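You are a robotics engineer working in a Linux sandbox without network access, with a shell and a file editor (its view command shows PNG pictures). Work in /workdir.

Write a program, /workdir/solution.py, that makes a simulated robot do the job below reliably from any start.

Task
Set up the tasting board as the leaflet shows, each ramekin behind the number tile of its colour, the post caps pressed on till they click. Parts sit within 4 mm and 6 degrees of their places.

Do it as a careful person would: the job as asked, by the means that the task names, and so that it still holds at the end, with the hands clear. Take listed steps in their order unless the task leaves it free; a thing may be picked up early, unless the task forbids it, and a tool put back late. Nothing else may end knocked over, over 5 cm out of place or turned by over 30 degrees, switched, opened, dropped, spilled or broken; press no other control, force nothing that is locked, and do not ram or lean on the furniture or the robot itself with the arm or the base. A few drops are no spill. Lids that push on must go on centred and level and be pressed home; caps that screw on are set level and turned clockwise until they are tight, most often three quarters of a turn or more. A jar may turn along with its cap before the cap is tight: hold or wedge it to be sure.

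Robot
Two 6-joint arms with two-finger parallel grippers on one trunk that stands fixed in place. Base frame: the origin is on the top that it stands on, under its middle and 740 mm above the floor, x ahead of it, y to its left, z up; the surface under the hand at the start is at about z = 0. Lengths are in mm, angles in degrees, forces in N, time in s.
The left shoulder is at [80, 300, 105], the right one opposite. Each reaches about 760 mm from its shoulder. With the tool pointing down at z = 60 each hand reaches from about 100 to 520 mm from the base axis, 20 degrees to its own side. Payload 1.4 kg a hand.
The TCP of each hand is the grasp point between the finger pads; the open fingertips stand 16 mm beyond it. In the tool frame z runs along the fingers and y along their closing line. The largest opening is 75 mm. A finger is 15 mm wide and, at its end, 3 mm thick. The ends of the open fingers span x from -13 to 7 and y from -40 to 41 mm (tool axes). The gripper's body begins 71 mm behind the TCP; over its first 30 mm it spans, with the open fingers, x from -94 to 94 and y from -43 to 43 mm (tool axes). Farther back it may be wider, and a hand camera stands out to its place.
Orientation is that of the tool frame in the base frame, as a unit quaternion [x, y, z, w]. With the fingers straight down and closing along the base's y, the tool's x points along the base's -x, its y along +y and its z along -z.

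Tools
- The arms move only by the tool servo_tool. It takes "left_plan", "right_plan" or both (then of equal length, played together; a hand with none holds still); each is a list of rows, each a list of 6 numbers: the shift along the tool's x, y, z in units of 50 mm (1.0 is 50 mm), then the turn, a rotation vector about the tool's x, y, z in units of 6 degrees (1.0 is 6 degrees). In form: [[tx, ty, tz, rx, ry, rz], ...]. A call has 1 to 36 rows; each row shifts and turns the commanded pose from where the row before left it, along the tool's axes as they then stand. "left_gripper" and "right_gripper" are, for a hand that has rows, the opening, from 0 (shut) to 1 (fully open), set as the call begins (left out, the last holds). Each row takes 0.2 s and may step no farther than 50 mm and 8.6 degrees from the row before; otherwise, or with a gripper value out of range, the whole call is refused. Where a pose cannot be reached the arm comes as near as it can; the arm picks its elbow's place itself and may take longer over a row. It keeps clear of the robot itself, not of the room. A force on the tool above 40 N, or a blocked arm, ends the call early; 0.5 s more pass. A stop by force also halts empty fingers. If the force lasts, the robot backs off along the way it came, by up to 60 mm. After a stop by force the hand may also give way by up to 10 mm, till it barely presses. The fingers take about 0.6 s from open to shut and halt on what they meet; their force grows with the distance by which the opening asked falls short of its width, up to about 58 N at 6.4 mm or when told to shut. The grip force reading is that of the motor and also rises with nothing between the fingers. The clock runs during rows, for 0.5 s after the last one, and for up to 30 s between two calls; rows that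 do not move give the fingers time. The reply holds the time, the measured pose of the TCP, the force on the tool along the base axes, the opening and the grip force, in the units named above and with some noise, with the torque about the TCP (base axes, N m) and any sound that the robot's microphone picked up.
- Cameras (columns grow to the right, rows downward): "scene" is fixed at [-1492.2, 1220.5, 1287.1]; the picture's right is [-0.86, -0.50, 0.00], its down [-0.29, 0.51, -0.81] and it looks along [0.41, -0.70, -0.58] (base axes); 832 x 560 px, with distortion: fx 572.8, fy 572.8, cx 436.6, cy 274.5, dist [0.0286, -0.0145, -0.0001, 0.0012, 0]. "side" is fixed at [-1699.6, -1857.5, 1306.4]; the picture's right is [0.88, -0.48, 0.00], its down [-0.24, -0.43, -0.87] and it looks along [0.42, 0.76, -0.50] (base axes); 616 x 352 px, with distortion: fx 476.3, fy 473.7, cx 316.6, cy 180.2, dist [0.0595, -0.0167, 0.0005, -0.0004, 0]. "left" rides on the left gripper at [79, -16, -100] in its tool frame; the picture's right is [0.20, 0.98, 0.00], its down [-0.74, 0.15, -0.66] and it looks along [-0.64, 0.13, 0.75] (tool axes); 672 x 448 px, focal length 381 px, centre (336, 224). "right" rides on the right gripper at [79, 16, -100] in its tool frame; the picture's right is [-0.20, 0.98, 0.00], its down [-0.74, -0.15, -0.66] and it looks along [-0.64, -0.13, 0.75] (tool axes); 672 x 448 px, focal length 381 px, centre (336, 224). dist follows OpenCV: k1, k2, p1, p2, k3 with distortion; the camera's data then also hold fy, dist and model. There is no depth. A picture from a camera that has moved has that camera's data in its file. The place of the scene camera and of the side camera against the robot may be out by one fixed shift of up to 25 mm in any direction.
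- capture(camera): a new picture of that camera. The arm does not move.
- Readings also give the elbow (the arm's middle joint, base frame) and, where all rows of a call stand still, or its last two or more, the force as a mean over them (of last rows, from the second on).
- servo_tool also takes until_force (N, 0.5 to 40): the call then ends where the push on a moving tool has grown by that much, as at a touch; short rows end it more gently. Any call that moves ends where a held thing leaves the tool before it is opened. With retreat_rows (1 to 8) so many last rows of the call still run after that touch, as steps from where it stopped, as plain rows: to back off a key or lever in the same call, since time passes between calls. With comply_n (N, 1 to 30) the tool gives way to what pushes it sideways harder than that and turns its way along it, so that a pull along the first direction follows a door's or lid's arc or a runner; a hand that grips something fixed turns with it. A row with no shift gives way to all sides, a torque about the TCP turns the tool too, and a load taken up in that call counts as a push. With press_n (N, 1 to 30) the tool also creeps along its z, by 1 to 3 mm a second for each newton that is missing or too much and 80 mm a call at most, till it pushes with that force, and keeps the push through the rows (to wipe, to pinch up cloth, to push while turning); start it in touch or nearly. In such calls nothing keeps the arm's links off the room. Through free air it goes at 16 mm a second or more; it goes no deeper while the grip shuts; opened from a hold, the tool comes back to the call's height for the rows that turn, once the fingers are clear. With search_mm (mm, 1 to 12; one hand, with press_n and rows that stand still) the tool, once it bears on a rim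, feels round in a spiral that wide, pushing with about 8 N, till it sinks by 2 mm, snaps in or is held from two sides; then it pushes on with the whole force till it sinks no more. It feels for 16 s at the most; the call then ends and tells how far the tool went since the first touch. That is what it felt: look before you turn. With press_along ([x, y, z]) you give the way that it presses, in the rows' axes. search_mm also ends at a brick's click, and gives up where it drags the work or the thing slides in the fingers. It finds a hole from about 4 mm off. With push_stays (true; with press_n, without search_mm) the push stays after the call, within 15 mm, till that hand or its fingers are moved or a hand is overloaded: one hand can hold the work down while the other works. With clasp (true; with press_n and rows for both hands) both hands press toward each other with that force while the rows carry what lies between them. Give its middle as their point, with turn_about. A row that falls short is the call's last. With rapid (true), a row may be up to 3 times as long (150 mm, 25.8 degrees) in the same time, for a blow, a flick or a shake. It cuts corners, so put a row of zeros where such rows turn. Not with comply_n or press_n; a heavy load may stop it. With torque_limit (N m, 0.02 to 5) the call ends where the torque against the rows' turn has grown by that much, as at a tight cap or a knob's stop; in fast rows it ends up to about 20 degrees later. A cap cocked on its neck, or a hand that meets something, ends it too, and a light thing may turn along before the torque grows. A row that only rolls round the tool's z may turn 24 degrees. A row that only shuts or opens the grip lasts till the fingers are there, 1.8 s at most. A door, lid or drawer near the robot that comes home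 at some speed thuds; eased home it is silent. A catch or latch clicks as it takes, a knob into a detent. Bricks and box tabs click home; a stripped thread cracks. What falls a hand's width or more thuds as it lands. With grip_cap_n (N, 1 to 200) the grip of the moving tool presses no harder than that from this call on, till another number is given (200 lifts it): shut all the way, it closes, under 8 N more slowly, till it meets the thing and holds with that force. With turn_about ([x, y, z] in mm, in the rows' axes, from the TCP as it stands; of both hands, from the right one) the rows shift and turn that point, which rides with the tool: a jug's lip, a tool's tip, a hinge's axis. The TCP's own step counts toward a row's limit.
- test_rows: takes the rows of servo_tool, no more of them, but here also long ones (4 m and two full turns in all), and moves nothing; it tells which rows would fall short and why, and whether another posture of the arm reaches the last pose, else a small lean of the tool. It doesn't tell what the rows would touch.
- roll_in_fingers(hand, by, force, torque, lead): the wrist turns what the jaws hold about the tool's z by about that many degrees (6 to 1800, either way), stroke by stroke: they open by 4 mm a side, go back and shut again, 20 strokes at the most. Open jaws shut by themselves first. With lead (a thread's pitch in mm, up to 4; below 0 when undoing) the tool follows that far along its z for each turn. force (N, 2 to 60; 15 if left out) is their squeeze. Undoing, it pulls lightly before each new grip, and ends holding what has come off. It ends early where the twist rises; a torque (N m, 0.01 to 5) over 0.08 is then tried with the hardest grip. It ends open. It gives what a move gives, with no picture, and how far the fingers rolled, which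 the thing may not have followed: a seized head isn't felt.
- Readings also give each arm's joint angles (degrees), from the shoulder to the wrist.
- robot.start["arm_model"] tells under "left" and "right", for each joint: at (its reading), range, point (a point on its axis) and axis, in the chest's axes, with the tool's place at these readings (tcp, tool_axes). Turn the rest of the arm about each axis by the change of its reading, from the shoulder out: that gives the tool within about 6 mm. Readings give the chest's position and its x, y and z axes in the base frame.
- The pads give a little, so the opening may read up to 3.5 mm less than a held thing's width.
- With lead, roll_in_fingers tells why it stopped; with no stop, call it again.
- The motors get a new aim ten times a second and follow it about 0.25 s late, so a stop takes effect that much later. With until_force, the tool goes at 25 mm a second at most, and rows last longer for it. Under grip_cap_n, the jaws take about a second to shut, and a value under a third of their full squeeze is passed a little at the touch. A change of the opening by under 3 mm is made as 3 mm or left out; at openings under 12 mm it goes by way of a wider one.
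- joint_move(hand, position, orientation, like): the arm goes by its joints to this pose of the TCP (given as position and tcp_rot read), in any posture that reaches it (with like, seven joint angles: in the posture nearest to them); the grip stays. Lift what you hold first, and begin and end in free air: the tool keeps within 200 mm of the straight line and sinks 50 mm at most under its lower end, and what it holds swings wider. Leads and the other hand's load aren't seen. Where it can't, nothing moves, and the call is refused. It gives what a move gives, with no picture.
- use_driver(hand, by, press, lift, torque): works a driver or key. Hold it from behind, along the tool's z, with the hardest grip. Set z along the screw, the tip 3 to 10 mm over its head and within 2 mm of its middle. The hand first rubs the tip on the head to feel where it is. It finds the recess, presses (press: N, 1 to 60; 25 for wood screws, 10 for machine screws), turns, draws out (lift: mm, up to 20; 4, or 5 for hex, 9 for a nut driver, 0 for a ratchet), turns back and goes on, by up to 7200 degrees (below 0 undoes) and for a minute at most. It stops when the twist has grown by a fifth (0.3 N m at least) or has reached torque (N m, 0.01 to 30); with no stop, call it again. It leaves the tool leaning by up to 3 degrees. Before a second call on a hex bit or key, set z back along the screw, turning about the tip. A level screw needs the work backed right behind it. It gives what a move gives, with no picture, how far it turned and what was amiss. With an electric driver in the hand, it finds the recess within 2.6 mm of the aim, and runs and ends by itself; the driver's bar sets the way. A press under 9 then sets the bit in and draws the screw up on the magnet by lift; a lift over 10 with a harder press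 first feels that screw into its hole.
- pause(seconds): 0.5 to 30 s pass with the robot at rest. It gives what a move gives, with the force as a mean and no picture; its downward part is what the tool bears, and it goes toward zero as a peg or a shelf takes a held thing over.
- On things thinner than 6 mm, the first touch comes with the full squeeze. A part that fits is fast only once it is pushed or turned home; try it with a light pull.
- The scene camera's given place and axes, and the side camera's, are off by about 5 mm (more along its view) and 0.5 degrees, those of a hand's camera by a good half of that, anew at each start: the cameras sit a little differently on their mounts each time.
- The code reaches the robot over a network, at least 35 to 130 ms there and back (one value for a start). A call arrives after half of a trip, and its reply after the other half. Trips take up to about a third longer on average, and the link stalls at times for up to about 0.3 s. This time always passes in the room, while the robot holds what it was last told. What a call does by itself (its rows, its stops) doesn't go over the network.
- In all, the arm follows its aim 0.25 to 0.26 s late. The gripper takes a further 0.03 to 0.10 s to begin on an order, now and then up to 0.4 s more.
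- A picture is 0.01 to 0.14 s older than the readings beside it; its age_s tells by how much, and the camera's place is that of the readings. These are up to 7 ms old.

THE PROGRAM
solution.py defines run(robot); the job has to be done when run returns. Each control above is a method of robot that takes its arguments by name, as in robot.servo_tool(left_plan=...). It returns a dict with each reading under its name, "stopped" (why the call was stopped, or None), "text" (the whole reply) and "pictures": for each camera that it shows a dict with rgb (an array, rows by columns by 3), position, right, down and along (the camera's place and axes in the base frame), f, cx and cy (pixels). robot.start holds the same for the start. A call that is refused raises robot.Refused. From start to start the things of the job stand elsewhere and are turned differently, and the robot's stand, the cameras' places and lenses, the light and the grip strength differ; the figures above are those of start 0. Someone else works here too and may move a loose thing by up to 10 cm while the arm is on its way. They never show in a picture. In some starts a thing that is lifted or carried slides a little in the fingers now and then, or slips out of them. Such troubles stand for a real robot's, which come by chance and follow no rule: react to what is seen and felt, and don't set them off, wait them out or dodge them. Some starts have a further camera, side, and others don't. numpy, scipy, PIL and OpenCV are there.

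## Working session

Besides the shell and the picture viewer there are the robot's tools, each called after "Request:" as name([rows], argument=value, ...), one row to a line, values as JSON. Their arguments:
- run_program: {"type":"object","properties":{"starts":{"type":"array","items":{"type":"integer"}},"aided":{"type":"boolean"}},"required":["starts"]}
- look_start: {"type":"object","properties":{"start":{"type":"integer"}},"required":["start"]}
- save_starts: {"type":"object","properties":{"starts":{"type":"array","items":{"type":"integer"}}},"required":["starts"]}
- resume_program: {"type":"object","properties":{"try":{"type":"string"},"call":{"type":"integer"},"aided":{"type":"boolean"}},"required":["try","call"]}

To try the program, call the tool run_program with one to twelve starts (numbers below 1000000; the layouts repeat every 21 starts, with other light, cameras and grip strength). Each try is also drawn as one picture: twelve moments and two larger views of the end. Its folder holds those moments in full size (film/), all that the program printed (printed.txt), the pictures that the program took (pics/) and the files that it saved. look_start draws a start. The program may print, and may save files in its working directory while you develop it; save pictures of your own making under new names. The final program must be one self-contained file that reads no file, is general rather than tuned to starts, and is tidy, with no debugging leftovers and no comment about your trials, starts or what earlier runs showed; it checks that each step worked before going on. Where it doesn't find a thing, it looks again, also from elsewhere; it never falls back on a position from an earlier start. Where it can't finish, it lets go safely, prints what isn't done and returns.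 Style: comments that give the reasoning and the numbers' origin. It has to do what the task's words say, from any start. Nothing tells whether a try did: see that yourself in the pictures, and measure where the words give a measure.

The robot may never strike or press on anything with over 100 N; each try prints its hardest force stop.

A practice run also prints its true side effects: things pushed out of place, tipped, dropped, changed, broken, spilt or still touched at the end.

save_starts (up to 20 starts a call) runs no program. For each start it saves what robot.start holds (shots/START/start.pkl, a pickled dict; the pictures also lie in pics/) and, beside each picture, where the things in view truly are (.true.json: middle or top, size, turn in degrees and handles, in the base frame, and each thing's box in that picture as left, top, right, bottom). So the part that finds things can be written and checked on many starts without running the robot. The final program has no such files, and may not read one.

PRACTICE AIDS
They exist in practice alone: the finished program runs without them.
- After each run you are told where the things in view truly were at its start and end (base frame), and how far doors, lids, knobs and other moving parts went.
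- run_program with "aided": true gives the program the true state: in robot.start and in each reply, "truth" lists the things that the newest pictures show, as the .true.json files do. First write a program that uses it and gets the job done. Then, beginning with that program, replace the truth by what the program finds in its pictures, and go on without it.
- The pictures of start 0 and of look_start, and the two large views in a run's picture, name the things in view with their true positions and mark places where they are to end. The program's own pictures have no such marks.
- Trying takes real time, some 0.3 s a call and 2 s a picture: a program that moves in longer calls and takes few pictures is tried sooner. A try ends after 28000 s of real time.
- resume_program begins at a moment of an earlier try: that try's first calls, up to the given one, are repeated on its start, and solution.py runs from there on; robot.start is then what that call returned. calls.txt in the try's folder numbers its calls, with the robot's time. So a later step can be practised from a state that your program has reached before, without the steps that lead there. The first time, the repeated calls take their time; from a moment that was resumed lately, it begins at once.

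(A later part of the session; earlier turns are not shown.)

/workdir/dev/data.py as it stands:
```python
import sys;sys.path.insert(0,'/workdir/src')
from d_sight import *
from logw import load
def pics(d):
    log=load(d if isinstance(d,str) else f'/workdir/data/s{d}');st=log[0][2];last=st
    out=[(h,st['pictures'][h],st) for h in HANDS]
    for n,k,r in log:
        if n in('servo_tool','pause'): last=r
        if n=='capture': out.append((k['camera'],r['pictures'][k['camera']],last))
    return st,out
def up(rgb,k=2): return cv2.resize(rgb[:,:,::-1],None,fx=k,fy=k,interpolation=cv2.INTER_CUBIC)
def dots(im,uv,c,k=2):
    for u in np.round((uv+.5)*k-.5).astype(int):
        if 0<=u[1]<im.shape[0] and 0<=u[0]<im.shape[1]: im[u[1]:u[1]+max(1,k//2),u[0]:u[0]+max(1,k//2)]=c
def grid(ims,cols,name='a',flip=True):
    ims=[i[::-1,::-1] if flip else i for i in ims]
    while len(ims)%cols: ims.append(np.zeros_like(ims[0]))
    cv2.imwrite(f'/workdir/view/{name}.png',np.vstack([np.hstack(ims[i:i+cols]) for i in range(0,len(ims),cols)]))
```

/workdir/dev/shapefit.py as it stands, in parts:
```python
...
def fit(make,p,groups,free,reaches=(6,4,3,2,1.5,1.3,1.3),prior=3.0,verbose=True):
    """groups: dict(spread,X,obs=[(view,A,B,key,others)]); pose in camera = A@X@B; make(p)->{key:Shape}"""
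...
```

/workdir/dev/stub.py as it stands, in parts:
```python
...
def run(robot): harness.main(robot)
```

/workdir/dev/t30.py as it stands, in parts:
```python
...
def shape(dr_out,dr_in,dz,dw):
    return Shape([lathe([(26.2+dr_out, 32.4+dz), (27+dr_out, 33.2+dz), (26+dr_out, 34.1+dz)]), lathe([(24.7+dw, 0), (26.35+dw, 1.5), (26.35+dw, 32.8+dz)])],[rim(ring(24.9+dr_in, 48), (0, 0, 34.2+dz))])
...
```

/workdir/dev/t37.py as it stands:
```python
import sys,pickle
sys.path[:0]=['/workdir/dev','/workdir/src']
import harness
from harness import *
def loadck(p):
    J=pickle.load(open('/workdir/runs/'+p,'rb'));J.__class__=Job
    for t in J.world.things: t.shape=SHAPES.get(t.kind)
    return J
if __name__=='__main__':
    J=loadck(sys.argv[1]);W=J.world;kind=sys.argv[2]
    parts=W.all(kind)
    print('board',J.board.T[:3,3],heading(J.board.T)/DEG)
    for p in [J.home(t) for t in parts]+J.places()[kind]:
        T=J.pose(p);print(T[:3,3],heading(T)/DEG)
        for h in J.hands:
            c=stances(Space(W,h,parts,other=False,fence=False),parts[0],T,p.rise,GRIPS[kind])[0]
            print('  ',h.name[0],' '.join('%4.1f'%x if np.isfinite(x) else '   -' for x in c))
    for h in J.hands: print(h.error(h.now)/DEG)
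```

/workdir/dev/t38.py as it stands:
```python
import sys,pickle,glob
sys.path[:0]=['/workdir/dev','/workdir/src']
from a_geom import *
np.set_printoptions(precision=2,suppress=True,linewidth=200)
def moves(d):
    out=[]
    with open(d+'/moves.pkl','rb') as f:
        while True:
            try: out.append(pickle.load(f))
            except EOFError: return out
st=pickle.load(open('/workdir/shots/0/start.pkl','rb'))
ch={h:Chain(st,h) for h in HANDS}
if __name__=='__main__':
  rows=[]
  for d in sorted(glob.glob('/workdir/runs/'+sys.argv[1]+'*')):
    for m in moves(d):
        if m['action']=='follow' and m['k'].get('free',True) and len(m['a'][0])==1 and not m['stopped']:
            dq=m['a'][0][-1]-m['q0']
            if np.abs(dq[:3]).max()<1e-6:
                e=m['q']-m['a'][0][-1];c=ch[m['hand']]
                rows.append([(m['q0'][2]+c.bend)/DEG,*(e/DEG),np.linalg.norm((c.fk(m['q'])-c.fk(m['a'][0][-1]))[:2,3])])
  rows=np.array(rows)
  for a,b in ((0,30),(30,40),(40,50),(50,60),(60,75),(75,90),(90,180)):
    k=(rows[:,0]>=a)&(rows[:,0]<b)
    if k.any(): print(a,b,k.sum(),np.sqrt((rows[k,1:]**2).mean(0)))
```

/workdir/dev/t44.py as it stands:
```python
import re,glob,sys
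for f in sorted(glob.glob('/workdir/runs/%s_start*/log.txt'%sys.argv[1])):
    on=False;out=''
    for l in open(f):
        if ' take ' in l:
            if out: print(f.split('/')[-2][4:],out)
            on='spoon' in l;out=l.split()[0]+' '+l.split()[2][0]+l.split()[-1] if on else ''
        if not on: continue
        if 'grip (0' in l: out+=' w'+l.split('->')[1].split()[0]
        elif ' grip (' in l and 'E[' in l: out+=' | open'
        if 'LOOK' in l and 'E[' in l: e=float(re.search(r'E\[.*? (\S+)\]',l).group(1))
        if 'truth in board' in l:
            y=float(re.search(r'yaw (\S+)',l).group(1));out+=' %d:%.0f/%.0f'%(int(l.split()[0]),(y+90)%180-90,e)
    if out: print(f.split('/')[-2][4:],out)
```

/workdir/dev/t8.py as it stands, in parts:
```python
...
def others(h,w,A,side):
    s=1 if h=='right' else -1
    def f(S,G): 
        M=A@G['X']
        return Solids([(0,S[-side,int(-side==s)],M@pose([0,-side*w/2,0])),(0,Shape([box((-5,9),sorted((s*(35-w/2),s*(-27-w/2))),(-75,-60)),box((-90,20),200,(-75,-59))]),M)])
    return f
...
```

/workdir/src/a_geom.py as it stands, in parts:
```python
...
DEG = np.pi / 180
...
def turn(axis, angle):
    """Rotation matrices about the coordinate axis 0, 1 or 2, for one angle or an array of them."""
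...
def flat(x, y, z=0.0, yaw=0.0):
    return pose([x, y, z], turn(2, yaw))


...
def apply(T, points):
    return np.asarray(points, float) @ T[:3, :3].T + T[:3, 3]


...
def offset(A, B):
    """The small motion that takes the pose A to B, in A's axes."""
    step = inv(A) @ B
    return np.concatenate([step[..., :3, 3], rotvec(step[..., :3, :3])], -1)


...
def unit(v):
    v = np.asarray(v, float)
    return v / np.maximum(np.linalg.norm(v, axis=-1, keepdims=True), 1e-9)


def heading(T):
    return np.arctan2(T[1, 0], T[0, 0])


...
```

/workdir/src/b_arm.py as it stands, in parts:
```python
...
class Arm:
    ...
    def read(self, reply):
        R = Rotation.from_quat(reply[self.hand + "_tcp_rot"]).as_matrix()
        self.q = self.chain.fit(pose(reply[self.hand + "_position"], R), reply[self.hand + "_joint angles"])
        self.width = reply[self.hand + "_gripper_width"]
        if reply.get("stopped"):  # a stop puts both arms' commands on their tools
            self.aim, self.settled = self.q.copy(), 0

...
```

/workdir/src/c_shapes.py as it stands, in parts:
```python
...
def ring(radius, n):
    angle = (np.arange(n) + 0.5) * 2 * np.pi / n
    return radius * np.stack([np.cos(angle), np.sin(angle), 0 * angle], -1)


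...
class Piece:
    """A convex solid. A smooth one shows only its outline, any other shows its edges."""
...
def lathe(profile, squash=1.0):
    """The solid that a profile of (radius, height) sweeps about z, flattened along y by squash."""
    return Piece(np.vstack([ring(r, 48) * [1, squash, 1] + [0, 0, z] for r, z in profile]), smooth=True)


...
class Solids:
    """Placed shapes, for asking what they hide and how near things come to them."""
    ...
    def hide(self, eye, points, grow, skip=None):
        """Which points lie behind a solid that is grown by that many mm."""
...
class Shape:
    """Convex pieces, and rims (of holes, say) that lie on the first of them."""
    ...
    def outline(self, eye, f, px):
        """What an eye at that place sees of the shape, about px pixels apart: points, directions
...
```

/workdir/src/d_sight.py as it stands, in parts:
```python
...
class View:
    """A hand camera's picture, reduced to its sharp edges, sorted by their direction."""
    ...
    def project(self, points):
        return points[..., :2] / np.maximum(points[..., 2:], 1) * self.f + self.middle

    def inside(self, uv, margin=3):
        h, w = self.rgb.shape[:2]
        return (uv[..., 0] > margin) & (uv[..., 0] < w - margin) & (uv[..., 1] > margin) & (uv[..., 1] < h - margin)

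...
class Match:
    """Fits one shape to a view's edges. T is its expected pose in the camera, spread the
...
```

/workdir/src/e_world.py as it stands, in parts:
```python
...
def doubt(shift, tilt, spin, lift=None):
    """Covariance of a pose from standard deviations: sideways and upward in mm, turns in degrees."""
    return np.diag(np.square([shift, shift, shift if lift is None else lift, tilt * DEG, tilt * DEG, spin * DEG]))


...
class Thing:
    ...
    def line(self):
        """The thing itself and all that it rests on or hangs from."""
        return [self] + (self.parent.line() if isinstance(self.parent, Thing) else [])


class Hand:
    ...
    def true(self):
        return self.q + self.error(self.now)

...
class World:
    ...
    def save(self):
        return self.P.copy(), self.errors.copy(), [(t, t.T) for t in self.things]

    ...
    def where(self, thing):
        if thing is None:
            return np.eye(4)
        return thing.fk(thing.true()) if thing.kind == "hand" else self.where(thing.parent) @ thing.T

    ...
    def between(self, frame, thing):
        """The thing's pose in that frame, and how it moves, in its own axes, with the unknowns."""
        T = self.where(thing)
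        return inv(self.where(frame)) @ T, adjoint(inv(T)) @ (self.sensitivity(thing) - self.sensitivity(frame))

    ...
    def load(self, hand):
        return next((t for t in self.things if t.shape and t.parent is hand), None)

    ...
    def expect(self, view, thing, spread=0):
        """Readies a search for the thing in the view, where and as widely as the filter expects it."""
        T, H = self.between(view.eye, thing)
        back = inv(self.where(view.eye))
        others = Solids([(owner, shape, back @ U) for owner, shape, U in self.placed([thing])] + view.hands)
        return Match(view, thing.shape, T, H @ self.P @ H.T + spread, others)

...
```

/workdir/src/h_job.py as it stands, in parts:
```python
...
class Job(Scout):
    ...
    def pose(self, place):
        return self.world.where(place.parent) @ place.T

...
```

View /tmp/a.png

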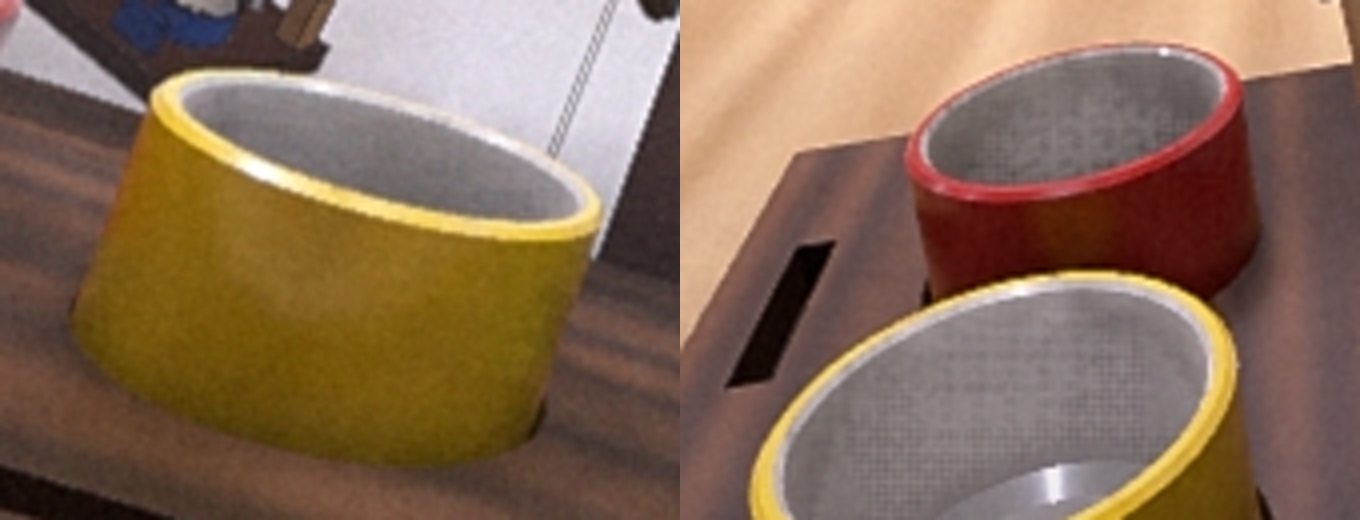

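```bash
cd /workdir && cat > dev/t45.py <<'EOF'
import re,glob,sys,collections
D=collections.defaultdict(list)
for f in sorted(glob.glob('/workdir/runs/%s_start*/log.txt'%sys.argv[1])):
    L=[l for l in open(f) if 'TEXT' not in l]
    for i,l in enumerate(L):
        m=re.search(r'peck \w+ ([a-z]+)\d? at\[.*\] (\d+)',l)
        if m and 'E[' in L[i+1]:
            e=[float(x) for x in re.search(r'E\[(.*)\]',L[i+1]).group(1).replace('|','').split()]
            D[m.group(1),int(m.group(2))].append(e[2]-int(m.group(2)))
for k,v in sorted(D.items()): print(k,' '.join('%.1f'%x for x in sorted(v)))
EOF
python3 dev/t45.py 020; python3 - <<'EOF'
import sys;sys.path[:0]=['/workdir/dev']
from t38 import *
print(ch['left'].limits/DEG,ch['left'].lengths,ch['left'].tip,ch['left'].shoulder,ch['left'].base)
EOF
```

```text
('cap', 10) -9.9 -9.6 -9.6 -9.5 -9.1 -9.1 -8.8 -8.8 -8.7 -8.6 -8.5 -8.4 -8.3 -7.5 -7.5 -7.3 -7.1 -4.8
('post', 14) -13.7 -12.2 -10.0 -9.3 -9.2 -8.7 -8.6 -8.0 -7.8 -6.6 -6.5 -6.5 -6.3 -5.3 -5.3 -5.1 -4.7 -4.3 -4.2 -4.0 -3.3 -3.2 -2.8 -2.7 -2.5 -2.5 -2.3 -2.2 -1.7 -1.6 -1.3 -1.0 -0.9 -0.8 -0.8 -0.7 -0.6 -0.4 -0.3 -0.2 -0.2 -0.1 0.1 0.2 0.3 0.4
('rail', 22) -18.2 -13.5 -13.2 -12.9 -12.8 -12.1 -11.6 -9.5 -9.1 -8.3 -7.8 -7.7 -7.6 -6.8 -6.7 -6.7 -6.3 -6.0 -5.1 -4.7 -2.6 -2.5 -2.4 -2.2 -2.0 -2.0 -1.9 -1.8 -1.5 -1.2 -0.8 -0.7 -0.4 -0.3 -0.1 -0.0 0.2 0.3 0.3 0.5 0.7 1.0 2.4
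('ramekin', 8) -9.3 -9.2 -8.9 -8.6 -8.4 -8.3 -8.2 -8.1 -8.1 -8.0 -8.0 -8.0 -7.8 -7.8 -7.8 -7.8 -7.8 -7.8 -7.7 -7.6 -7.5 -7.5 -7.4 -7.1 -7.0 -7.0 -6.9 -6.7 -6.4 -6.1 -6.1 -5.9 -5.9 -5.7 -5.6 -5.6 -5.3 -5.3 -5.3 -5.2 -5.0 -4.9 -4.8 -4.5 -4.5 -4.1 -3.0 -3.0 -3.0 -2.9 -2.9 -2.9 -2.3 -2.2 -1.7 -1.7 -1.0
('spoon', 8) -9.7 -9.5 -9.2 -9.1 -9.0 -8.9 -8.9 -8.8 -8.7 -8.6 -8.4 -8.3 -8.1 -7.8 -7.8 -7.8 -7.8 -7.7 -7.6 -7.5 -7.1 -6.7 -6.6 -6.6 -6.5 -6.4 -6.3 -5.9 -5.8 -5.7 -5.6 -5.5 -5.3 -5.3 -4.5 -2.0 -1.4 -1.3 -1.2 -1.2 -1.2 -1.1 -0.6 -0.5 -0.5 -0.2 -0.1 -0.1 -0.0 0.2 0.2 0.3 0.3 0.4 0.5 0.6 0.6 1.0 1.5 4.9
('spoon', 27) -27.3 -5.9 -2.6 -0.3
('spoon', 70) -13.1 -12.4 -12.1 -11.5 -11.3 -11.3 -11.2 -10.7 -9.9 -9.9 -9.7 -8.8 -8.7 -8.5 -8.4 -8.3 -8.3 -7.8 -7.8 -7.7 -7.6 -7.3 -6.8 -6.8 -6.7 -6.5 -6.5 -6.4 -5.9 -5.7 -5.5 -5.5 -5.1 -4.9 -4.5 -3.9 -2.0 -1.8 -1.8 -1.8 -1.5 -1.5 -1.3 -1.3 -1.3 -1.2 -1.2 -1.2 -1.1 -0.8 0.0
('tile', 9) -10.0 -9.3 -9.2 -9.2 -8.8 -8.8 -8.7 -8.4 -8.4 -8.3 -8.1 -7.7 -7.7 -7.1 -7.0 -7.0 -6.9 -6.8 -6.5 -6.4 -6.2 -6.2 -5.9 -5.0 -2.3 -1.8 -1.7 -1.6 -1.4 -1.3 -1.3 -1.0 -0.8 -0.0 0.5
[[-120.    173.  ]
 [ -88.    118.  ]
 [  25.76  175.  ]
 [ -88.     88.  ]
 [   2.    178.  ]
 [-118.    118.  ]] [264.06 252.2   73.97] [ 43.99   0.02 166.32] [ 20.   -0.  104.9] [ 59.9 300.1   0. ]
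```

```bash
cd /workdir && cat > dev/t46.py <<'EOF'
from t37 import *
import glob
res=[]
for s in (2,4,5,6,7,8,11):
    for f in sorted(glob.glob(f'/workdir/runs/020_start{s}/ck/*.pkl'))[::3]:
        J=loadck(f.split('runs/')[1]);W=J.world
        for v in J.views:
            C=W.where(v.eye)
            for t in W.all('tile'):
                if t.seat: continue
                T=inv(C)@W.where(t);e=inv(T)[:3,3];uv=v.project(apply(T,[0,0,20]))
                if v.inside(uv,30) and T[2,3]>50 and not Solids(v.hands).hide(np.zeros(3),apply(T,[[0,0,20]]),5)[0]:
                    u=uv.astype(int);res.append((e[1]/(e@e),v.rgb[u[1]-30:u[1]+30,u[0]-30:u[0]+30][::-1,::-1,::-1].copy()))
res.sort(key=lambda r:-r[0])
cv2.imwrite('/tmp/a.png',cv2.resize(np.hstack([r[1] for r in res[:6]]),None,fx=3,fy=3,interpolation=cv2.INTER_CUBIC))
EOF
cd dev; OMP_NUM_THREADS=1 python3 t46.py
```

```text
(no output)
```

View /tmp/a.png

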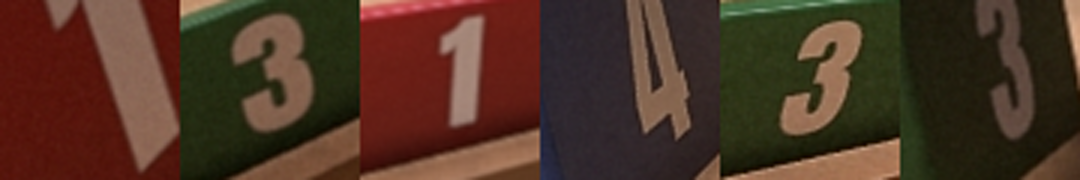

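```bash
cd /workdir/dev && sed -i 's/\.copy()))$/.copy(),e,heading(W.where(t))\/DEG,v.rgb))/' t46.py && cat >> t46.py <<'EOF'
for r in res[:6]: print(r[2],r[3])
cv2.imwrite('/tmp/a.png',res[1][4][::-1,::-1,::-1])
EOF
OMP_NUM_THREADS=1 python3 t46.py
```

```text
[66.43 70.81 70.06] -106.39595345646364
[ 64.64 211.22 114.62] -106.86922885430842
[115.01 201.08 104.52] -99.12485990942751
[114.05  60.26  52.73] -106.43869350366565
[120.41 185.06 121.06] -93.51991939049
[128.65  70.25  52.75] -106.86922885430842
```

View /tmp/a.png

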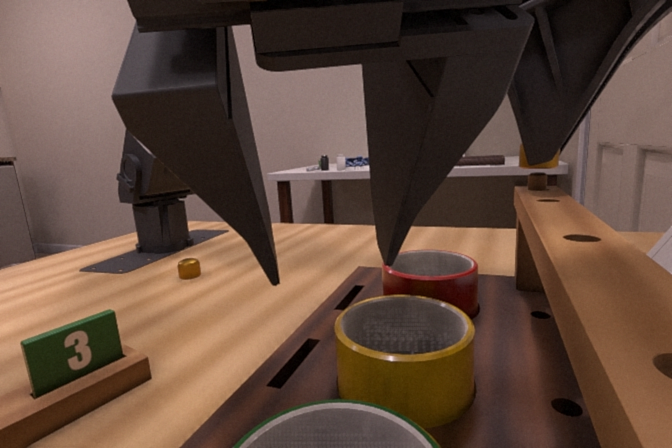

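```bash
cd /workdir/dev && cat > t47.py <<'EOF'
from t37 import *
J=loadck('020_start2/ck/215.pkl');W=J.world
out=[]
for t in W.all('tile'):
    best=None
    for v in J.views:
        T=inv(W.where(v.eye))@W.where(t);e=inv(T)[:3,3]
        g=np.stack(np.meshgrid(np.arange(-22,22,.2),[-3],np.arange(38,-2,-.2),indexing='ij'),-1)[:,0].transpose(1,0,2)
        uv=v.project(apply(T,g))
        if v.inside(uv).all() and not Solids(v.hands).hide(np.zeros(3),apply(T,[[0,0,20]]),15)[0]:
            m=W.expect(v,t,doubt(1,1,1)).run(W.rng);uv=v.project(apply(m.T,g)).astype(np.float32)
            s=-e[1]/(e@e)
            if best is None or s>best[0]: best=s,cv2.remap(v.rgb,uv[...,0],uv[...,1],cv2.INTER_CUBIC)
    im=best[1][:,:,::-1].copy()
    for z in (0,9,18,27,36): cv2.line(im,(0,int((38-z)*5)),(30,int((38-z)*5)),(255,255,255))
    out.append(im)
cv2.imwrite('/tmp/a.png',np.hstack(out))
EOF
OMP_NUM_THREADS=1 python3 t47.py
```

```text
Traceback (most recent call last):
  File "/workdir/dev/t47.py", line 14, in <module>
    im=best[1][:,:,::-1].copy()
       ~~~~^^^
TypeError: 'NoneType' object is not subscriptable
```

View /tmp/a.png

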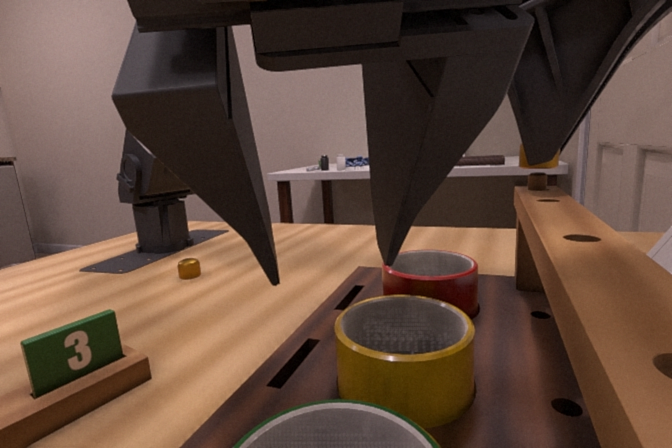

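```bash
cd /workdir/dev && sed -i 's/ck\/215/ck\/030/' t47.py && OMP_NUM_THREADS=1 python3 t47.py
```

```text
Traceback (most recent call last):
  File "/workdir/dev/t47.py", line 14, in <module>
    im=best[1][:,:,::-1].copy()
       ~~~~^^^
TypeError: 'NoneType' object is not subscriptable
```

View /tmp/a.png

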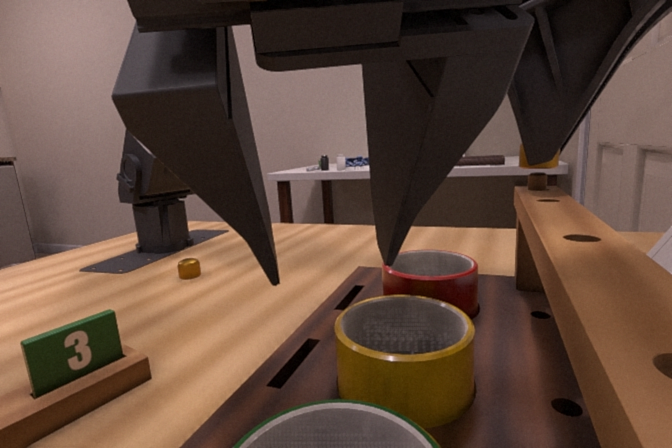

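```bash
cd /workdir/dev && sed -i 's/,15)\[0\]/,5)[0]/' t47.py && OMP_NUM_THREADS=1 python3 t47.py && echo ok
```

```text
ok
```

View /tmp/a.png

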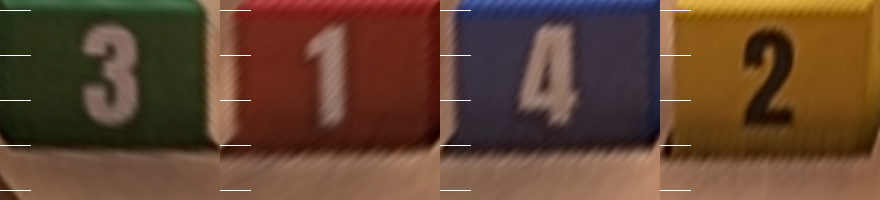

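```bash
cd /workdir/dev && ls ../shots/2/pics ../shots/2; cat > t48.py <<'EOF'
from t37 import *
import glob,json
rows=[]
for s in map(int,sys.argv[2:]):
    tr=[]
    for f in glob.glob(f'/workdir/shots/{s}/pics/*.true.json'):
        d=json.load(open(f));d=d['things'] if isinstance(d,dict) else d
        tr+=[t for t in d if t['name']=='tasting spoon']
    seen=set()
    for f in sorted(glob.glob(f'/workdir/runs/020_start{s}/ck/*.pkl'))[::2]:
        J=loadck(f.split('runs/')[1]);W=J.world
        for v in J.views:
            key=v.rgb[::50,::50].tobytes()
            if key in seen: continue
            seen.add(key)
            for t in W.all('spoon'):
                if t.seat or not t.parent or any(k[0] is t for k in J.tried if isinstance(k,tuple) and J.tried[k]): continue
                c=apply(W.where(t),t.shape.centre);u=min(tr,key=lambda u:np.linalg.norm(u['centre']-c))
                T=W.between(v.eye,t)[0];X=apply(T,[[0,0,114],[12,0,114],[-12,0,114],[0,0,131]])
                if not(v.inside(v.project(X),10).all() and X[0,2]>60) or Solids(v.hands).hide(np.zeros(3),X,3).any(): continue
                m=W.expect(v,t,doubt(.5,1,10)).run(W.rng)
                if m.share<.5: continue
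                e=inv(T)[:3,3]-[0,0,114];R=(W.where(v.eye)@m.T);sig=np.sqrt(np.linalg.inv(m.information+m.trust)[5,5])/DEG
                rows.append([s,*np.abs(unit(e)),np.linalg.norm(e),m.share,sig,(heading(R)/DEG-u['yaw']+90)%180-90,(heading(W.where(t))/DEG-u['yaw']+90)%180-90])
            v.cache.clear()
np.save(f'/tmp/yaw{sys.argv[1]}.npy',rows)
EOF
export OMP_NUM_THREADS=1; python3 t48.py 0 0 1 2 3 4 5 & python3 t48.py 1 6 7 8 9 10 11; wait; python3 - <<'EOF'
import numpy as np
np.set_printoptions(precision=1,suppress=True,linewidth=200)
r=np.vstack([np.load('/tmp/yaw%d.npy'%k) for k in(0,1)]);print(len(r))
for lo,hi in((0,1),(1,1.5),(1.5,2),(2,3),(3,5),(5,11)):
    k=(r[:,6]>=lo)&(r[:,6]<hi);print(lo,hi,k.sum(),'dir',r[k,1:4].mean(0)*10,'dist %.0f'%r[k,4].mean(),'err pct',np.percentile(abs(r[k,7]),[50,75,90,97]))
print('filter',np.percentile(abs(r[:,8]),[50,75,90,97]))
for x in(0,.3,.6,.8):
  for z in(0,.3,.6):
    k=(r[:,1]>=x)&(r[:,1]<x+(.3 if x<.5 else .2))&(r[:,3]>=z)&(r[:,3]<z+.3+(z>.5))&(r[:,4]<330)
    if k.sum(): print(x,z,k.sum(),'dist %.0f sig %.1f'%(r[k,4].mean(),r[k,6].mean()),np.percentile(abs(r[k,7]),[50,75,90]))
EOF
```

```text
../shots/2:
pics
start.pkl

../shots/2/pics:
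000_left.json
000_left.png
000_left.true.json
000_right.json
000_right.png
000_right.true.json
000_scene.json
000_scene.png
000_scene.true.json
000_side.json
000_side.png
000_side.true.json
336
0 1 53 dir [6.2 4.7 5. ] dist 209 err pct [2.6 3.7 4.8 5.9]
1 1.5 77 dir [6.7 5.  3.4] dist 307 err pct [ 1.5  3.2  5.3 12.1]
1.5 2 47 dir [7.3 4.8 2.5] dist 435 err pct [1.8 2.5 5.  6.8]
2 3 84 dir [6.6 5.5 2. ] dist 496 err pct [1.9 3.3 6.7 9.7]
3 5 33 dir [4.5 6.  2.6] dist 392 err pct [ 3.9  8.5  9.6 16.4]
5 11 42 dir [2.2 8.  2.3] dist 340 err pct [2.7 4.3 6.5 7.1]
filter [1.6 3.6 4.5 8.7]
0 0 29 dist 231 sig 6.4 [2.9 5.  8.1]
0 0.3 31 dist 249 sig 2.8 [1.6 3.2 4.3]
0 0.6 17 dist 196 sig 1.3 [0.8 1.8 2.2]
0.3 0 2 dist 212 sig 1.3 [1.9 2.  2.1]
0.3 0.3 16 dist 265 sig 1.3 [1.  1.6 1.9]
0.3 0.6 15 dist 210 sig 0.9 [1.5 2.7 4.3]
0.6 0 7 dist 240 sig 1.0 [1.5 2.6 4.6]
0.6 0.3 13 dist 269 sig 1.0 [1.1 2.8 3.6]
0.6 0.6 8 dist 207 sig 0.8 [4.5 5.1 5.7]
0.8 0 16 dist 260 sig 1.2 [ 3.1  5.3 18. ]
0.8 0.3 11 dist 248 sig 1.3 [3.8 4.3 4.6]
```

```bash
cd /workdir/dev && python3 - <<'EOF'
s=open('t48.py').read()
s=s.replace("rows=[]","rows=[];keep=[]").replace("            v.cache.clear()","""                if np.linalg.norm(e)<340:
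                    back=inv(W.where(v.eye))
                    keep.append((s,tuple(u['centre']),v.rgb,m.T@flat(0,0,0,-rows[-1][-2]*DEG),m.others,rows[-1]))
            v.cache.clear()""")
s+="pickle.dump(keep,open(f'/workdir/data/spoons{sys.argv[1]}.pkl','wb'))\n"
open('t48.py','w').write(s)
EOF
export OMP_NUM_THREADS=1; python3 t48.py 0 0 1 2 3 4 5 & python3 t48.py 1 6 7 8 9 10 11; wait; cat > t49.py <<'EOF'
from t37 import *
K=sum([pickle.load(open(f'/workdir/data/spoons{k}.pkl','rb')) for k in(0,1)],[])
K=[k for k in K if k[5][1]>.55 or k[5][3]>.8];K.sort(key=lambda k:k[5][4])
out=[]
for k in K[:15]:
    T=k[3];e=inv(T)[:3,3];d=unit(e-[0,0,114]);a=unit(np.cross([0,0,1],d));b=np.cross(d,a)
    g=np.array([0,0,110])+np.arange(-16,16,.125)[None,:,None]*a+np.arange(24,-24,-.125)[:,None,None]*b
    X=apply(T,g);uv=(X[...,:2]/X[...,2:]*381+[336,224]).astype(np.float32)
    im=cv2.remap(k[2],uv[...,0],uv[...,1],cv2.INTER_CUBIC)[:,:,::-1].copy()
    p=SHAPES['spoon'].outline(e,381,3)[0];p=e+(p-e)*((([0,0,110]-e)@d)/((p-e)@d))[:,None]-[0,0,110]
    for q in p: cv2.circle(im,(int((q@a+16)*8),int((24-q@b)*8)),1,(0,255,0),-1)
    cv2.putText(im,'%.1f %.1f %.1f e%.0f'%(*d,k[5][7]),(3,15),0,.5,(255,255,0));out.append(im)
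cv2.imwrite('/tmp/a.png',np.vstack([np.hstack(out[i:i+5]) for i in(0,5,10)]))
EOF
python3 t49.py && echo ok
```

```text
ok
```

View /tmp/a.png

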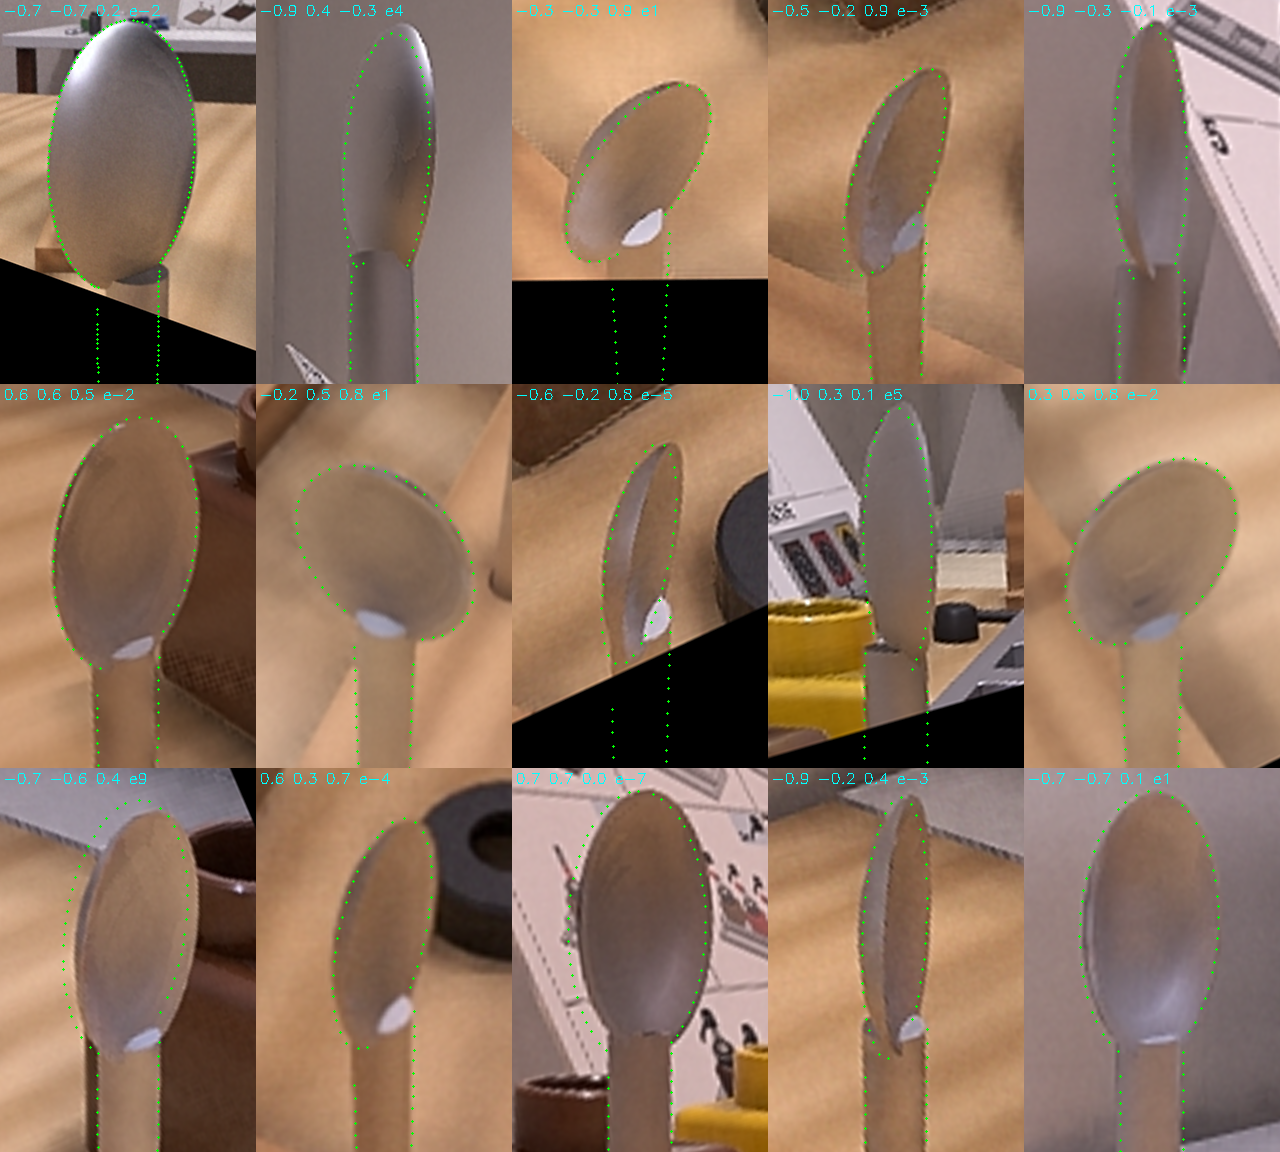

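```bash
cd /workdir && python3 - <<'EOF'
import json,glob,re
for s in range(21):
    tr={}
    for f in glob.glob(f'/workdir/shots/{s}/pics/*.true.json'):
        d=json.load(open(f));d=d['things'] if isinstance(d,dict) else d
        for t in d: tr[t['name'],tuple(t['centre'])]=t['yaw']
    print(s,{n:[v for k,v in sorted(tr.items()) if k[0]==n] for n in('tasting spoon','tasting board','number tile','spoon rail','rail post')}.values())
EOF
sed -i 's/(y+90)%180-90/(y+90)%360-90/' dev/t44.py; python3 dev/t44.py 020 | grep open | awk '{printf "%s %s %s; ", $1,$3,$NF}'; ls /workdir /workdir/data | head -60 | tr '\n' ' '
```

```text
0 dict_values([[-59.0, -59.0, -59.0, -59.0], [-82.0], [-98.0, -98.0, -98.0, -98.0], [-84.0], [-87.0, -87.0]])
1 dict_values([[-118.0, -118.0, -118.0, -118.0], [-102.0], [-107.0, -107.0, -107.0, -107.0], [-116.0], [-123.0, -123.0]])
2 dict_values([[-93.0, -93.0, -93.0, -93.0], [-99.0], [-110.0, -110.0, -110.0, -110.0], [-103.0], [-94.0, -94.0]])
3 dict_values([[-98.0, -98.0, -98.0, -98.0], [-100.0], [-106.0, -106.0, -106.0, -106.0], [72.0], [-104.0, -104.0]])
4 dict_values([[-128.0, -128.0, -128.0, -128.0], [-98.0], [-83.0, -83.0, -83.0, -83.0], [-97.0], [-91.0, -91.0]])
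5 dict_values([[-102.0, -102.0, -102.0, -102.0], [-93.0], [-107.0, -107.0, -107.0], [-93.0], [-128.0, -128.0]])
6 dict_values([[-89.0, -89.0, -89.0, -89.0], [-106.0], [-107.0, -107.0, -107.0], [-100.0], [-92.0, -92.0]])
7 dict_values([[-86.0, -86.0, -86.0, -86.0], [-92.0], [-98.0, -98.0, -98.0, -98.0], [95.0], [-96.0, -96.0]])
8 dict_values([[-63.0, -63.0, -63.0, -3.0], [-90.0], [-94.0, -94.0, -94.0, -94.0], [-93.0], [-94.0, -94.0]])
9 dict_values([[-50.0, -50.0, -50.0, -50.0], [-77.0], [-85.0, -85.0, -85.0, -85.0], [-77.0], [-97.0, -97.0]])
10 dict_values([[-105.0, -105.0, -105.0, -105.0], [-91.0], [-88.0, -88.0, -88.0, -88.0], [-99.0], [-99.0, -99.0]])
11 dict_values([[-91.0, -91.0, -91.0, -91.0], [-78.0], [-99.0, -99.0, -99.0, -99.0], [-79.0], [-63.0, -63.0]])
12 dict_values([[-100.0, -100.0, -100.0, -100.0], [-96.0], [-89.0, -89.0, -89.0, -89.0], [-90.0], [-118.0, -118.0]])
13 dict_values([[-78.0, -8.0, -78.0, -78.0], [-76.0], [-92.0, -92.0, -92.0, -92.0], [-75.0], [-58.0, -58.0]])
14 dict_values([[-59.0, -59.0, -59.0, -59.0], [-75.0], [-81.0, -81.0, -81.0], [-80.0], [-69.0, -69.0]])
15 dict_values([[-67.0, -67.0, -67.0, -67.0], [-90.0], [-99.0, -99.0, -99.0, -99.0], [-89.0], [-101.0, -101.0]])
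16 dict_values([[-65.0, 0.0, -65.0, -65.0], [-78.0], [-85.0, -85.0, -85.0, -85.0], [-66.0], [-81.0, -81.0]])
17 dict_values([[-116.0, -116.0, -116.0, -117.0], [-107.0], [-121.0, -121.0, -121.0, -121.0], [-103.0], [-109.0, -109.0]])
18 dict_values([[-110.0, -110.0, -110.0, -110.0], [-78.0], [-83.0, -83.0, -83.0, -83.0], [-98.0], [-83.0, -83.0]])
19 dict_values([[-73.0, -73.0, -73.0, -73.0], [-76.0], [-83.0, -83.0, -83.0, -83.0], [97.0], [-98.0, -98.0]])
20 dict_values([[-87.0, -87.0, -87.0, -87.0], [-86.0], [-89.0, -89.0, -89.0, -89.0], [-86.0], [-92.0, -92.0]])
start0 rp50) 352:5/0; start0 rp45) 405:-1/-0; start0 rp60) 443:1/-0; start0 lp50) 489:-3/-0; start11 rp45) 365:4/0; start11 rp49) 408:6/1; start11 rp59) 452:5/0; start11 lp45) 492:2/0; start11 rp59) 532:3/-0; start2 rp30) 319:-1/-0; start2 rp34) 366:4/1; start2 rp44) 439:5/1; start2 rp59) 477:5/0; start4 lp35) 362:-1/0; start4 lp35) 401:0/0; start4 lp50) 437:-4/-0; start4 lp60) 475:-3/0; start5 rp35) 410:0/0; start5 rp45) 450:-12/-0; start6 rp35) 361:0/-0; start6 lp60) 402:-3/-0; start6 rp35) 443:2/0; start6 rp50) 480:5/0; start6 rp60) 523:2/-0; start7 rp30) 346:1/-0; start7 rp34) 383:1/0; start7 rp44) 418:2/0; start7 rp59) 476:1/-0; start8 lp64) 527:6/-0; start8 rp45) 564:176/0; start8 rp30) 602:0/0; start8 rp39) 640:-2/-0; start8 lp30) 838:-1/-0; start9 rp45) 423:4/1; start9 rp55) 484:7/0; start9 rp60) 726:27/0; /workdir: data dev pics runs shots solution.py src src_bak1 src_bak2 src_bak3 start0 view  /workdir/data: meas.pkl spoons0.pkl spoons1.pkl w0.pkl w1.pkl w10.pkl w11.pkl w12.pkl w13.pkl w14.pkl w15.pkl w16.pkl w17.pkl w18.pkl w19.pkl w2.pkl w20.pkl w3.pkl w4.pkl w5.pkl w6.pkl w7.pkl w8.pkl w9.pkl 
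```

```bash
cd /workdir/dev && cat > t50.py <<'EOF'
from t37 import *
import glob
R={'above':(15,190,10,82),'six':(-105,0,85,175),'fin':(-170,-10,5,85),'seven':(0,105,85,175)}
best={}
for s in (2,7):
  for f in sorted(glob.glob(f'/workdir/runs/020_start{s}/ck/*.pkl'))[::2]:
    J=loadck(f.split('runs/')[1]);W=J.world;L=W.all('leaflet')[0]
    for v in J.views:
        T=inv(W.where(v.eye))@W.where(L)@pose(R=SHEET)
        for n,(a,b,c,d) in R.items():
            g=np.stack(np.meshgrid(np.linspace(a,b,8),np.linspace(c,d,8),[0]),-1).reshape(-1,3);X=apply(T,g)
            ok=v.inside(v.project(X))&(X[:,2]>20);ok[ok]=~W.expect(v,L).others.hide(np.zeros(3),X[ok],1) if ok.any() else 0
            e=inv(T)[:3,3]-g.mean(0);sc=ok.mean()**3*abs(e[2])/(e@e)
            if sc>best.get(n,[0])[0]: best[n]=sc,v.rgb,T
out=[]
for n,(a,b,c,d) in R.items():
    _,rgb,T=best[n];k=(b-a)/700
    g=np.stack(np.meshgrid(a+k*np.arange(700),d-k*np.arange(360 if n in('above','fin') else 560),[0]),-1)[:,:,0];X=apply(T,g);uv=(X[...,:2]/X[...,2:]*381+[336,224]).astype(np.float32)
    out.append(cv2.remap(rgb,uv[...,0],uv[...,1],cv2.INTER_CUBIC)[:,:,::-1])
cv2.imwrite('/tmp/a.png',np.vstack([np.hstack([out[0],out[2]]),np.hstack([out[1],out[3]])]))
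EOF
OMP_NUM_THREADS=1 python3 t50.py && echo ok
```

```text
ok
```

View /tmp/a.png

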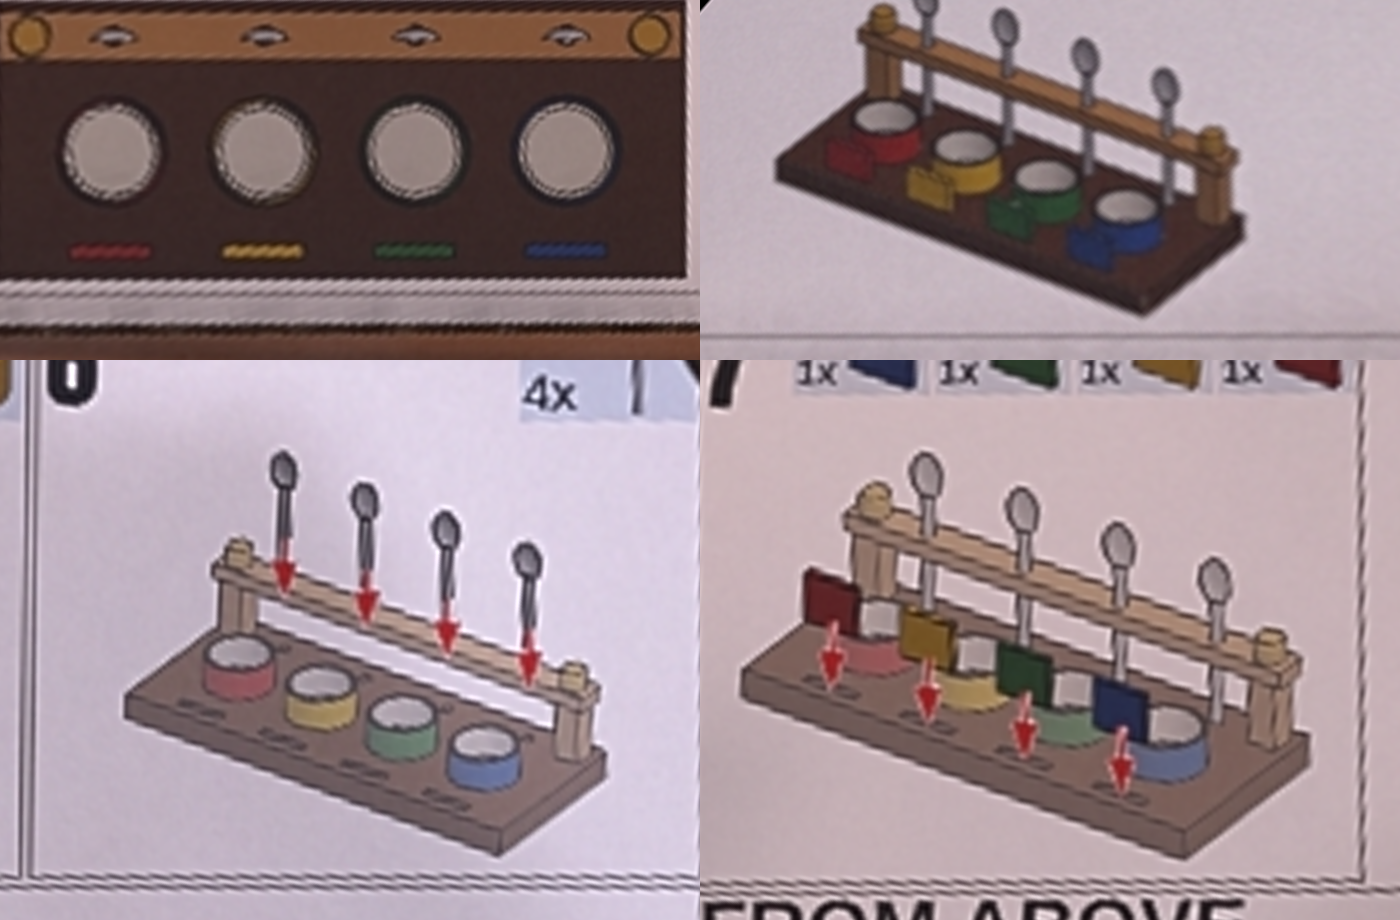

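```bash
cd /workdir/dev && sed -i "s/m.T@flat(0,0,0,-rows\[-1\]\[-2\]\*DEG)/m.T@flat(0,0,0,u['yaw']*DEG-heading(R))/" t48.py
export OMP_NUM_THREADS=1; python3 t48.py 0 0 1 2 3 4 5 & python3 t48.py 1 6 7 8 9 10 11; wait; cat > t51.py <<'EOF'
from t37 import *
from shapefit import fit
K=sum([pickle.load(open(f'/workdir/data/spoons{k}.pkl','rb')) for k in(0,1)],[])
K=[k for k in K if k[5][4]<270];print(len(K))
def make(p):
    loop=ring(1,48)*[p['a'],p['c'],0];R=turn(0,np.pi/2)
    t=np.linspace(p['t'],1.5,7)
    pts=np.vstack([loop*np.cos(a)/np.cos(t[0])+[0,0,p['y']-p['d']*(np.sin(a)-np.sin(t[0]))/(1-np.sin(t[0]))] for a in t])@R.T+[0,0,p['z']]
    return {0:Shape([Piece(pts,True),lathe([(p['r'],0),(p['r'],p['h'])])])}
V={}
def view(rgb):
    k=rgb[::50,::50].tobytes()
    if k not in V: V[k]=View(dict(rgb=rgb,f=381.,cx=336.,cy=224.,right=[1,0,0],down=[0,1,0],along=[0,0,1],position=[0,0,0]),'left')
    return V[k]
G=[dict(spread=doubt(.7,.7,.5,.3),X=np.eye(4),obs=[(view(k[2]),k[3],np.eye(4),0,k[4])]) for k in K]
p=fit(make,dict(a=12,c=17,y=2,d=4.5,z=114,r=4,h=100,t=.3),G,['a','c','y','d','z','r','h','t'],reaches=(3,2.5,2,1.5,1.5,1.3,1.3,1.3),prior=1)
EOF
python3 t51.py
```

```text
109
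3 share 0.55 rms 1.13
2.5 share 0.72 rms 0.73
2 share 0.77 rms 0.53
1.5 share 0.75 rms 0.42
1.5 share 0.76 rms 0.41
1.3 share 0.75 rms 0.37
1.3 share 0.76 rms 0.37
1.3 share 0.74 rms 0.42
a=12.00(0.02) c=16.88(0.02) y=1.80(0.04) d=3.47(0.13) z=114.34(0.06) r=3.99(0.01) h=100.54(0.11) t=1.45(0.04)
```

```bash
cd /workdir/dev && python3 - <<'EOF'
s=open('t51.py').read()
s=s[:s.index('G=[dict')]+'''
for t in map(float,sys.argv[1:]):
    G=[dict(spread=doubt(.7,.7,.5,.3),X=np.eye(4),obs=[(view(k[2]),k[3],np.eye(4),0,k[4])]) for k in K]
    p=fit(make,dict(a=12,c=17,y=2,d=4,z=114.2,r=4,h=100,t=t),G,['a','c','y','d','z','h'],reaches=(3,2.5,2,1.5,1.3,1.3),prior=1,verbose=0)
    S=make(p)[0];rng=np.random.default_rng(0);r=[]
    for g,k in zip(G,K):
        T=k[3]@g['X'];T0=k[3]@pose(g['X'][:3,3])
        m=Match(g['obs'][0][0],S,T@flat(0,0,0,rng.normal(0,5)*DEG),doubt(.5,1,10),k[4]).run(rng)
        if m.share>.5: r.append([*k[5][1:5],m.share,np.sqrt(np.linalg.inv(m.information+m.trust)[5,5])/DEG,offset(T0,m.T)[5]/DEG,unit(inv(T)[:3,3]-[0,0,114])[1]])
    r=np.array(r);print(t,'share',r[:,4].mean(),np.percentile(abs(r[r[:,5]<1.5,6]),[50,75,90]))
    for x in(0,.3,.6,.8):
      for z in(0,.3,.6):
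        k=(r[:,0]>=x)&(r[:,0]<x+(.3 if x<.5 else .2))&(r[:,2]>=z)&(r[:,2]<z+.3+(z>.5))
        if k.sum(): print(' ',x,z,k.sum(),'dist %.0f sig %.1f'%(r[k,3].mean(),r[k,5].mean()),np.percentile(abs(r[k,6]),[50,75,90]))
'''
open('t51.py','w').write(s)
EOF
export OMP_NUM_THREADS=1; python3 t51.py 0.15 > /tmp/o1 & python3 t51.py 0.8; wait; cat /tmp/o1
```

```text
109
a=11.97(0.02) c=16.83(0.02) y=1.77(0.04) d=1.79(0.17) z=114.33(0.06) h=100.34(0.12)
0.8 share 0.8091355176054043 [1.13 2.41 3.14]
  0 0 20 dist 207 sig 4.9 [2.98 6.04 8.86]
  0 0.3 13 dist 192 sig 2.0 [1.1  2.38 2.73]
  0 0.6 17 dist 196 sig 1.2 [0.51 2.01 2.78]
  0.3 0 2 dist 212 sig 1.3 [1.39 1.45 1.5 ]
  0.3 0.3 8 dist 234 sig 1.1 [2.04 2.57 3.07]
  0.3 0.6 15 dist 210 sig 0.8 [1.49 2.73 3.35]
  0.6 0 3 dist 156 sig 0.7 [0.89 1.72 2.22]
  0.6 0.3 7 dist 242 sig 0.8 [0.87 1.48 1.65]
  0.6 0.6 8 dist 207 sig 0.7 [1.12 3.13 4.75]
  0.8 0 8 dist 220 sig 0.7 [1.54 5.66 7.77]
  0.8 0.3 5 dist 204 sig 0.7 [0.36 1.14 1.34]
109
a=11.98(0.02) c=16.84(0.02) y=1.77(0.04) d=1.76(0.14) z=114.35(0.06) h=100.57(0.10)
0.15 share 0.8108608289695246 [1.39 2.68 4.65]
  0 0 19 dist 208 sig 5.1 [2.23 4.36 8.63]
  0 0.3 13 dist 192 sig 2.1 [1.06 1.83 2.45]
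  0 0.6 17 dist 196 sig 1.2 [0.65 2.03 2.8 ]
  0.3 0 2 dist 212 sig 1.2 [2.05 2.35 2.53]
  0.3 0.3 8 dist 234 sig 1.1 [2.09 2.66 2.97]
  0.3 0.6 15 dist 210 sig 0.8 [1.5  2.66 3.03]
  0.6 0 3 dist 156 sig 0.7 [0.93 1.74 2.22]
  0.6 0.3 7 dist 242 sig 0.8 [1.42 1.64 3.72]
  0.6 0.6 8 dist 207 sig 0.8 [2.15 4.19 8.12]
  0.8 0 8 dist 220 sig 0.7 [3.68 6.61 8.03]
  0.8 0.3 5 dist 204 sig 0.7 [1.09 4.12 4.49]
```

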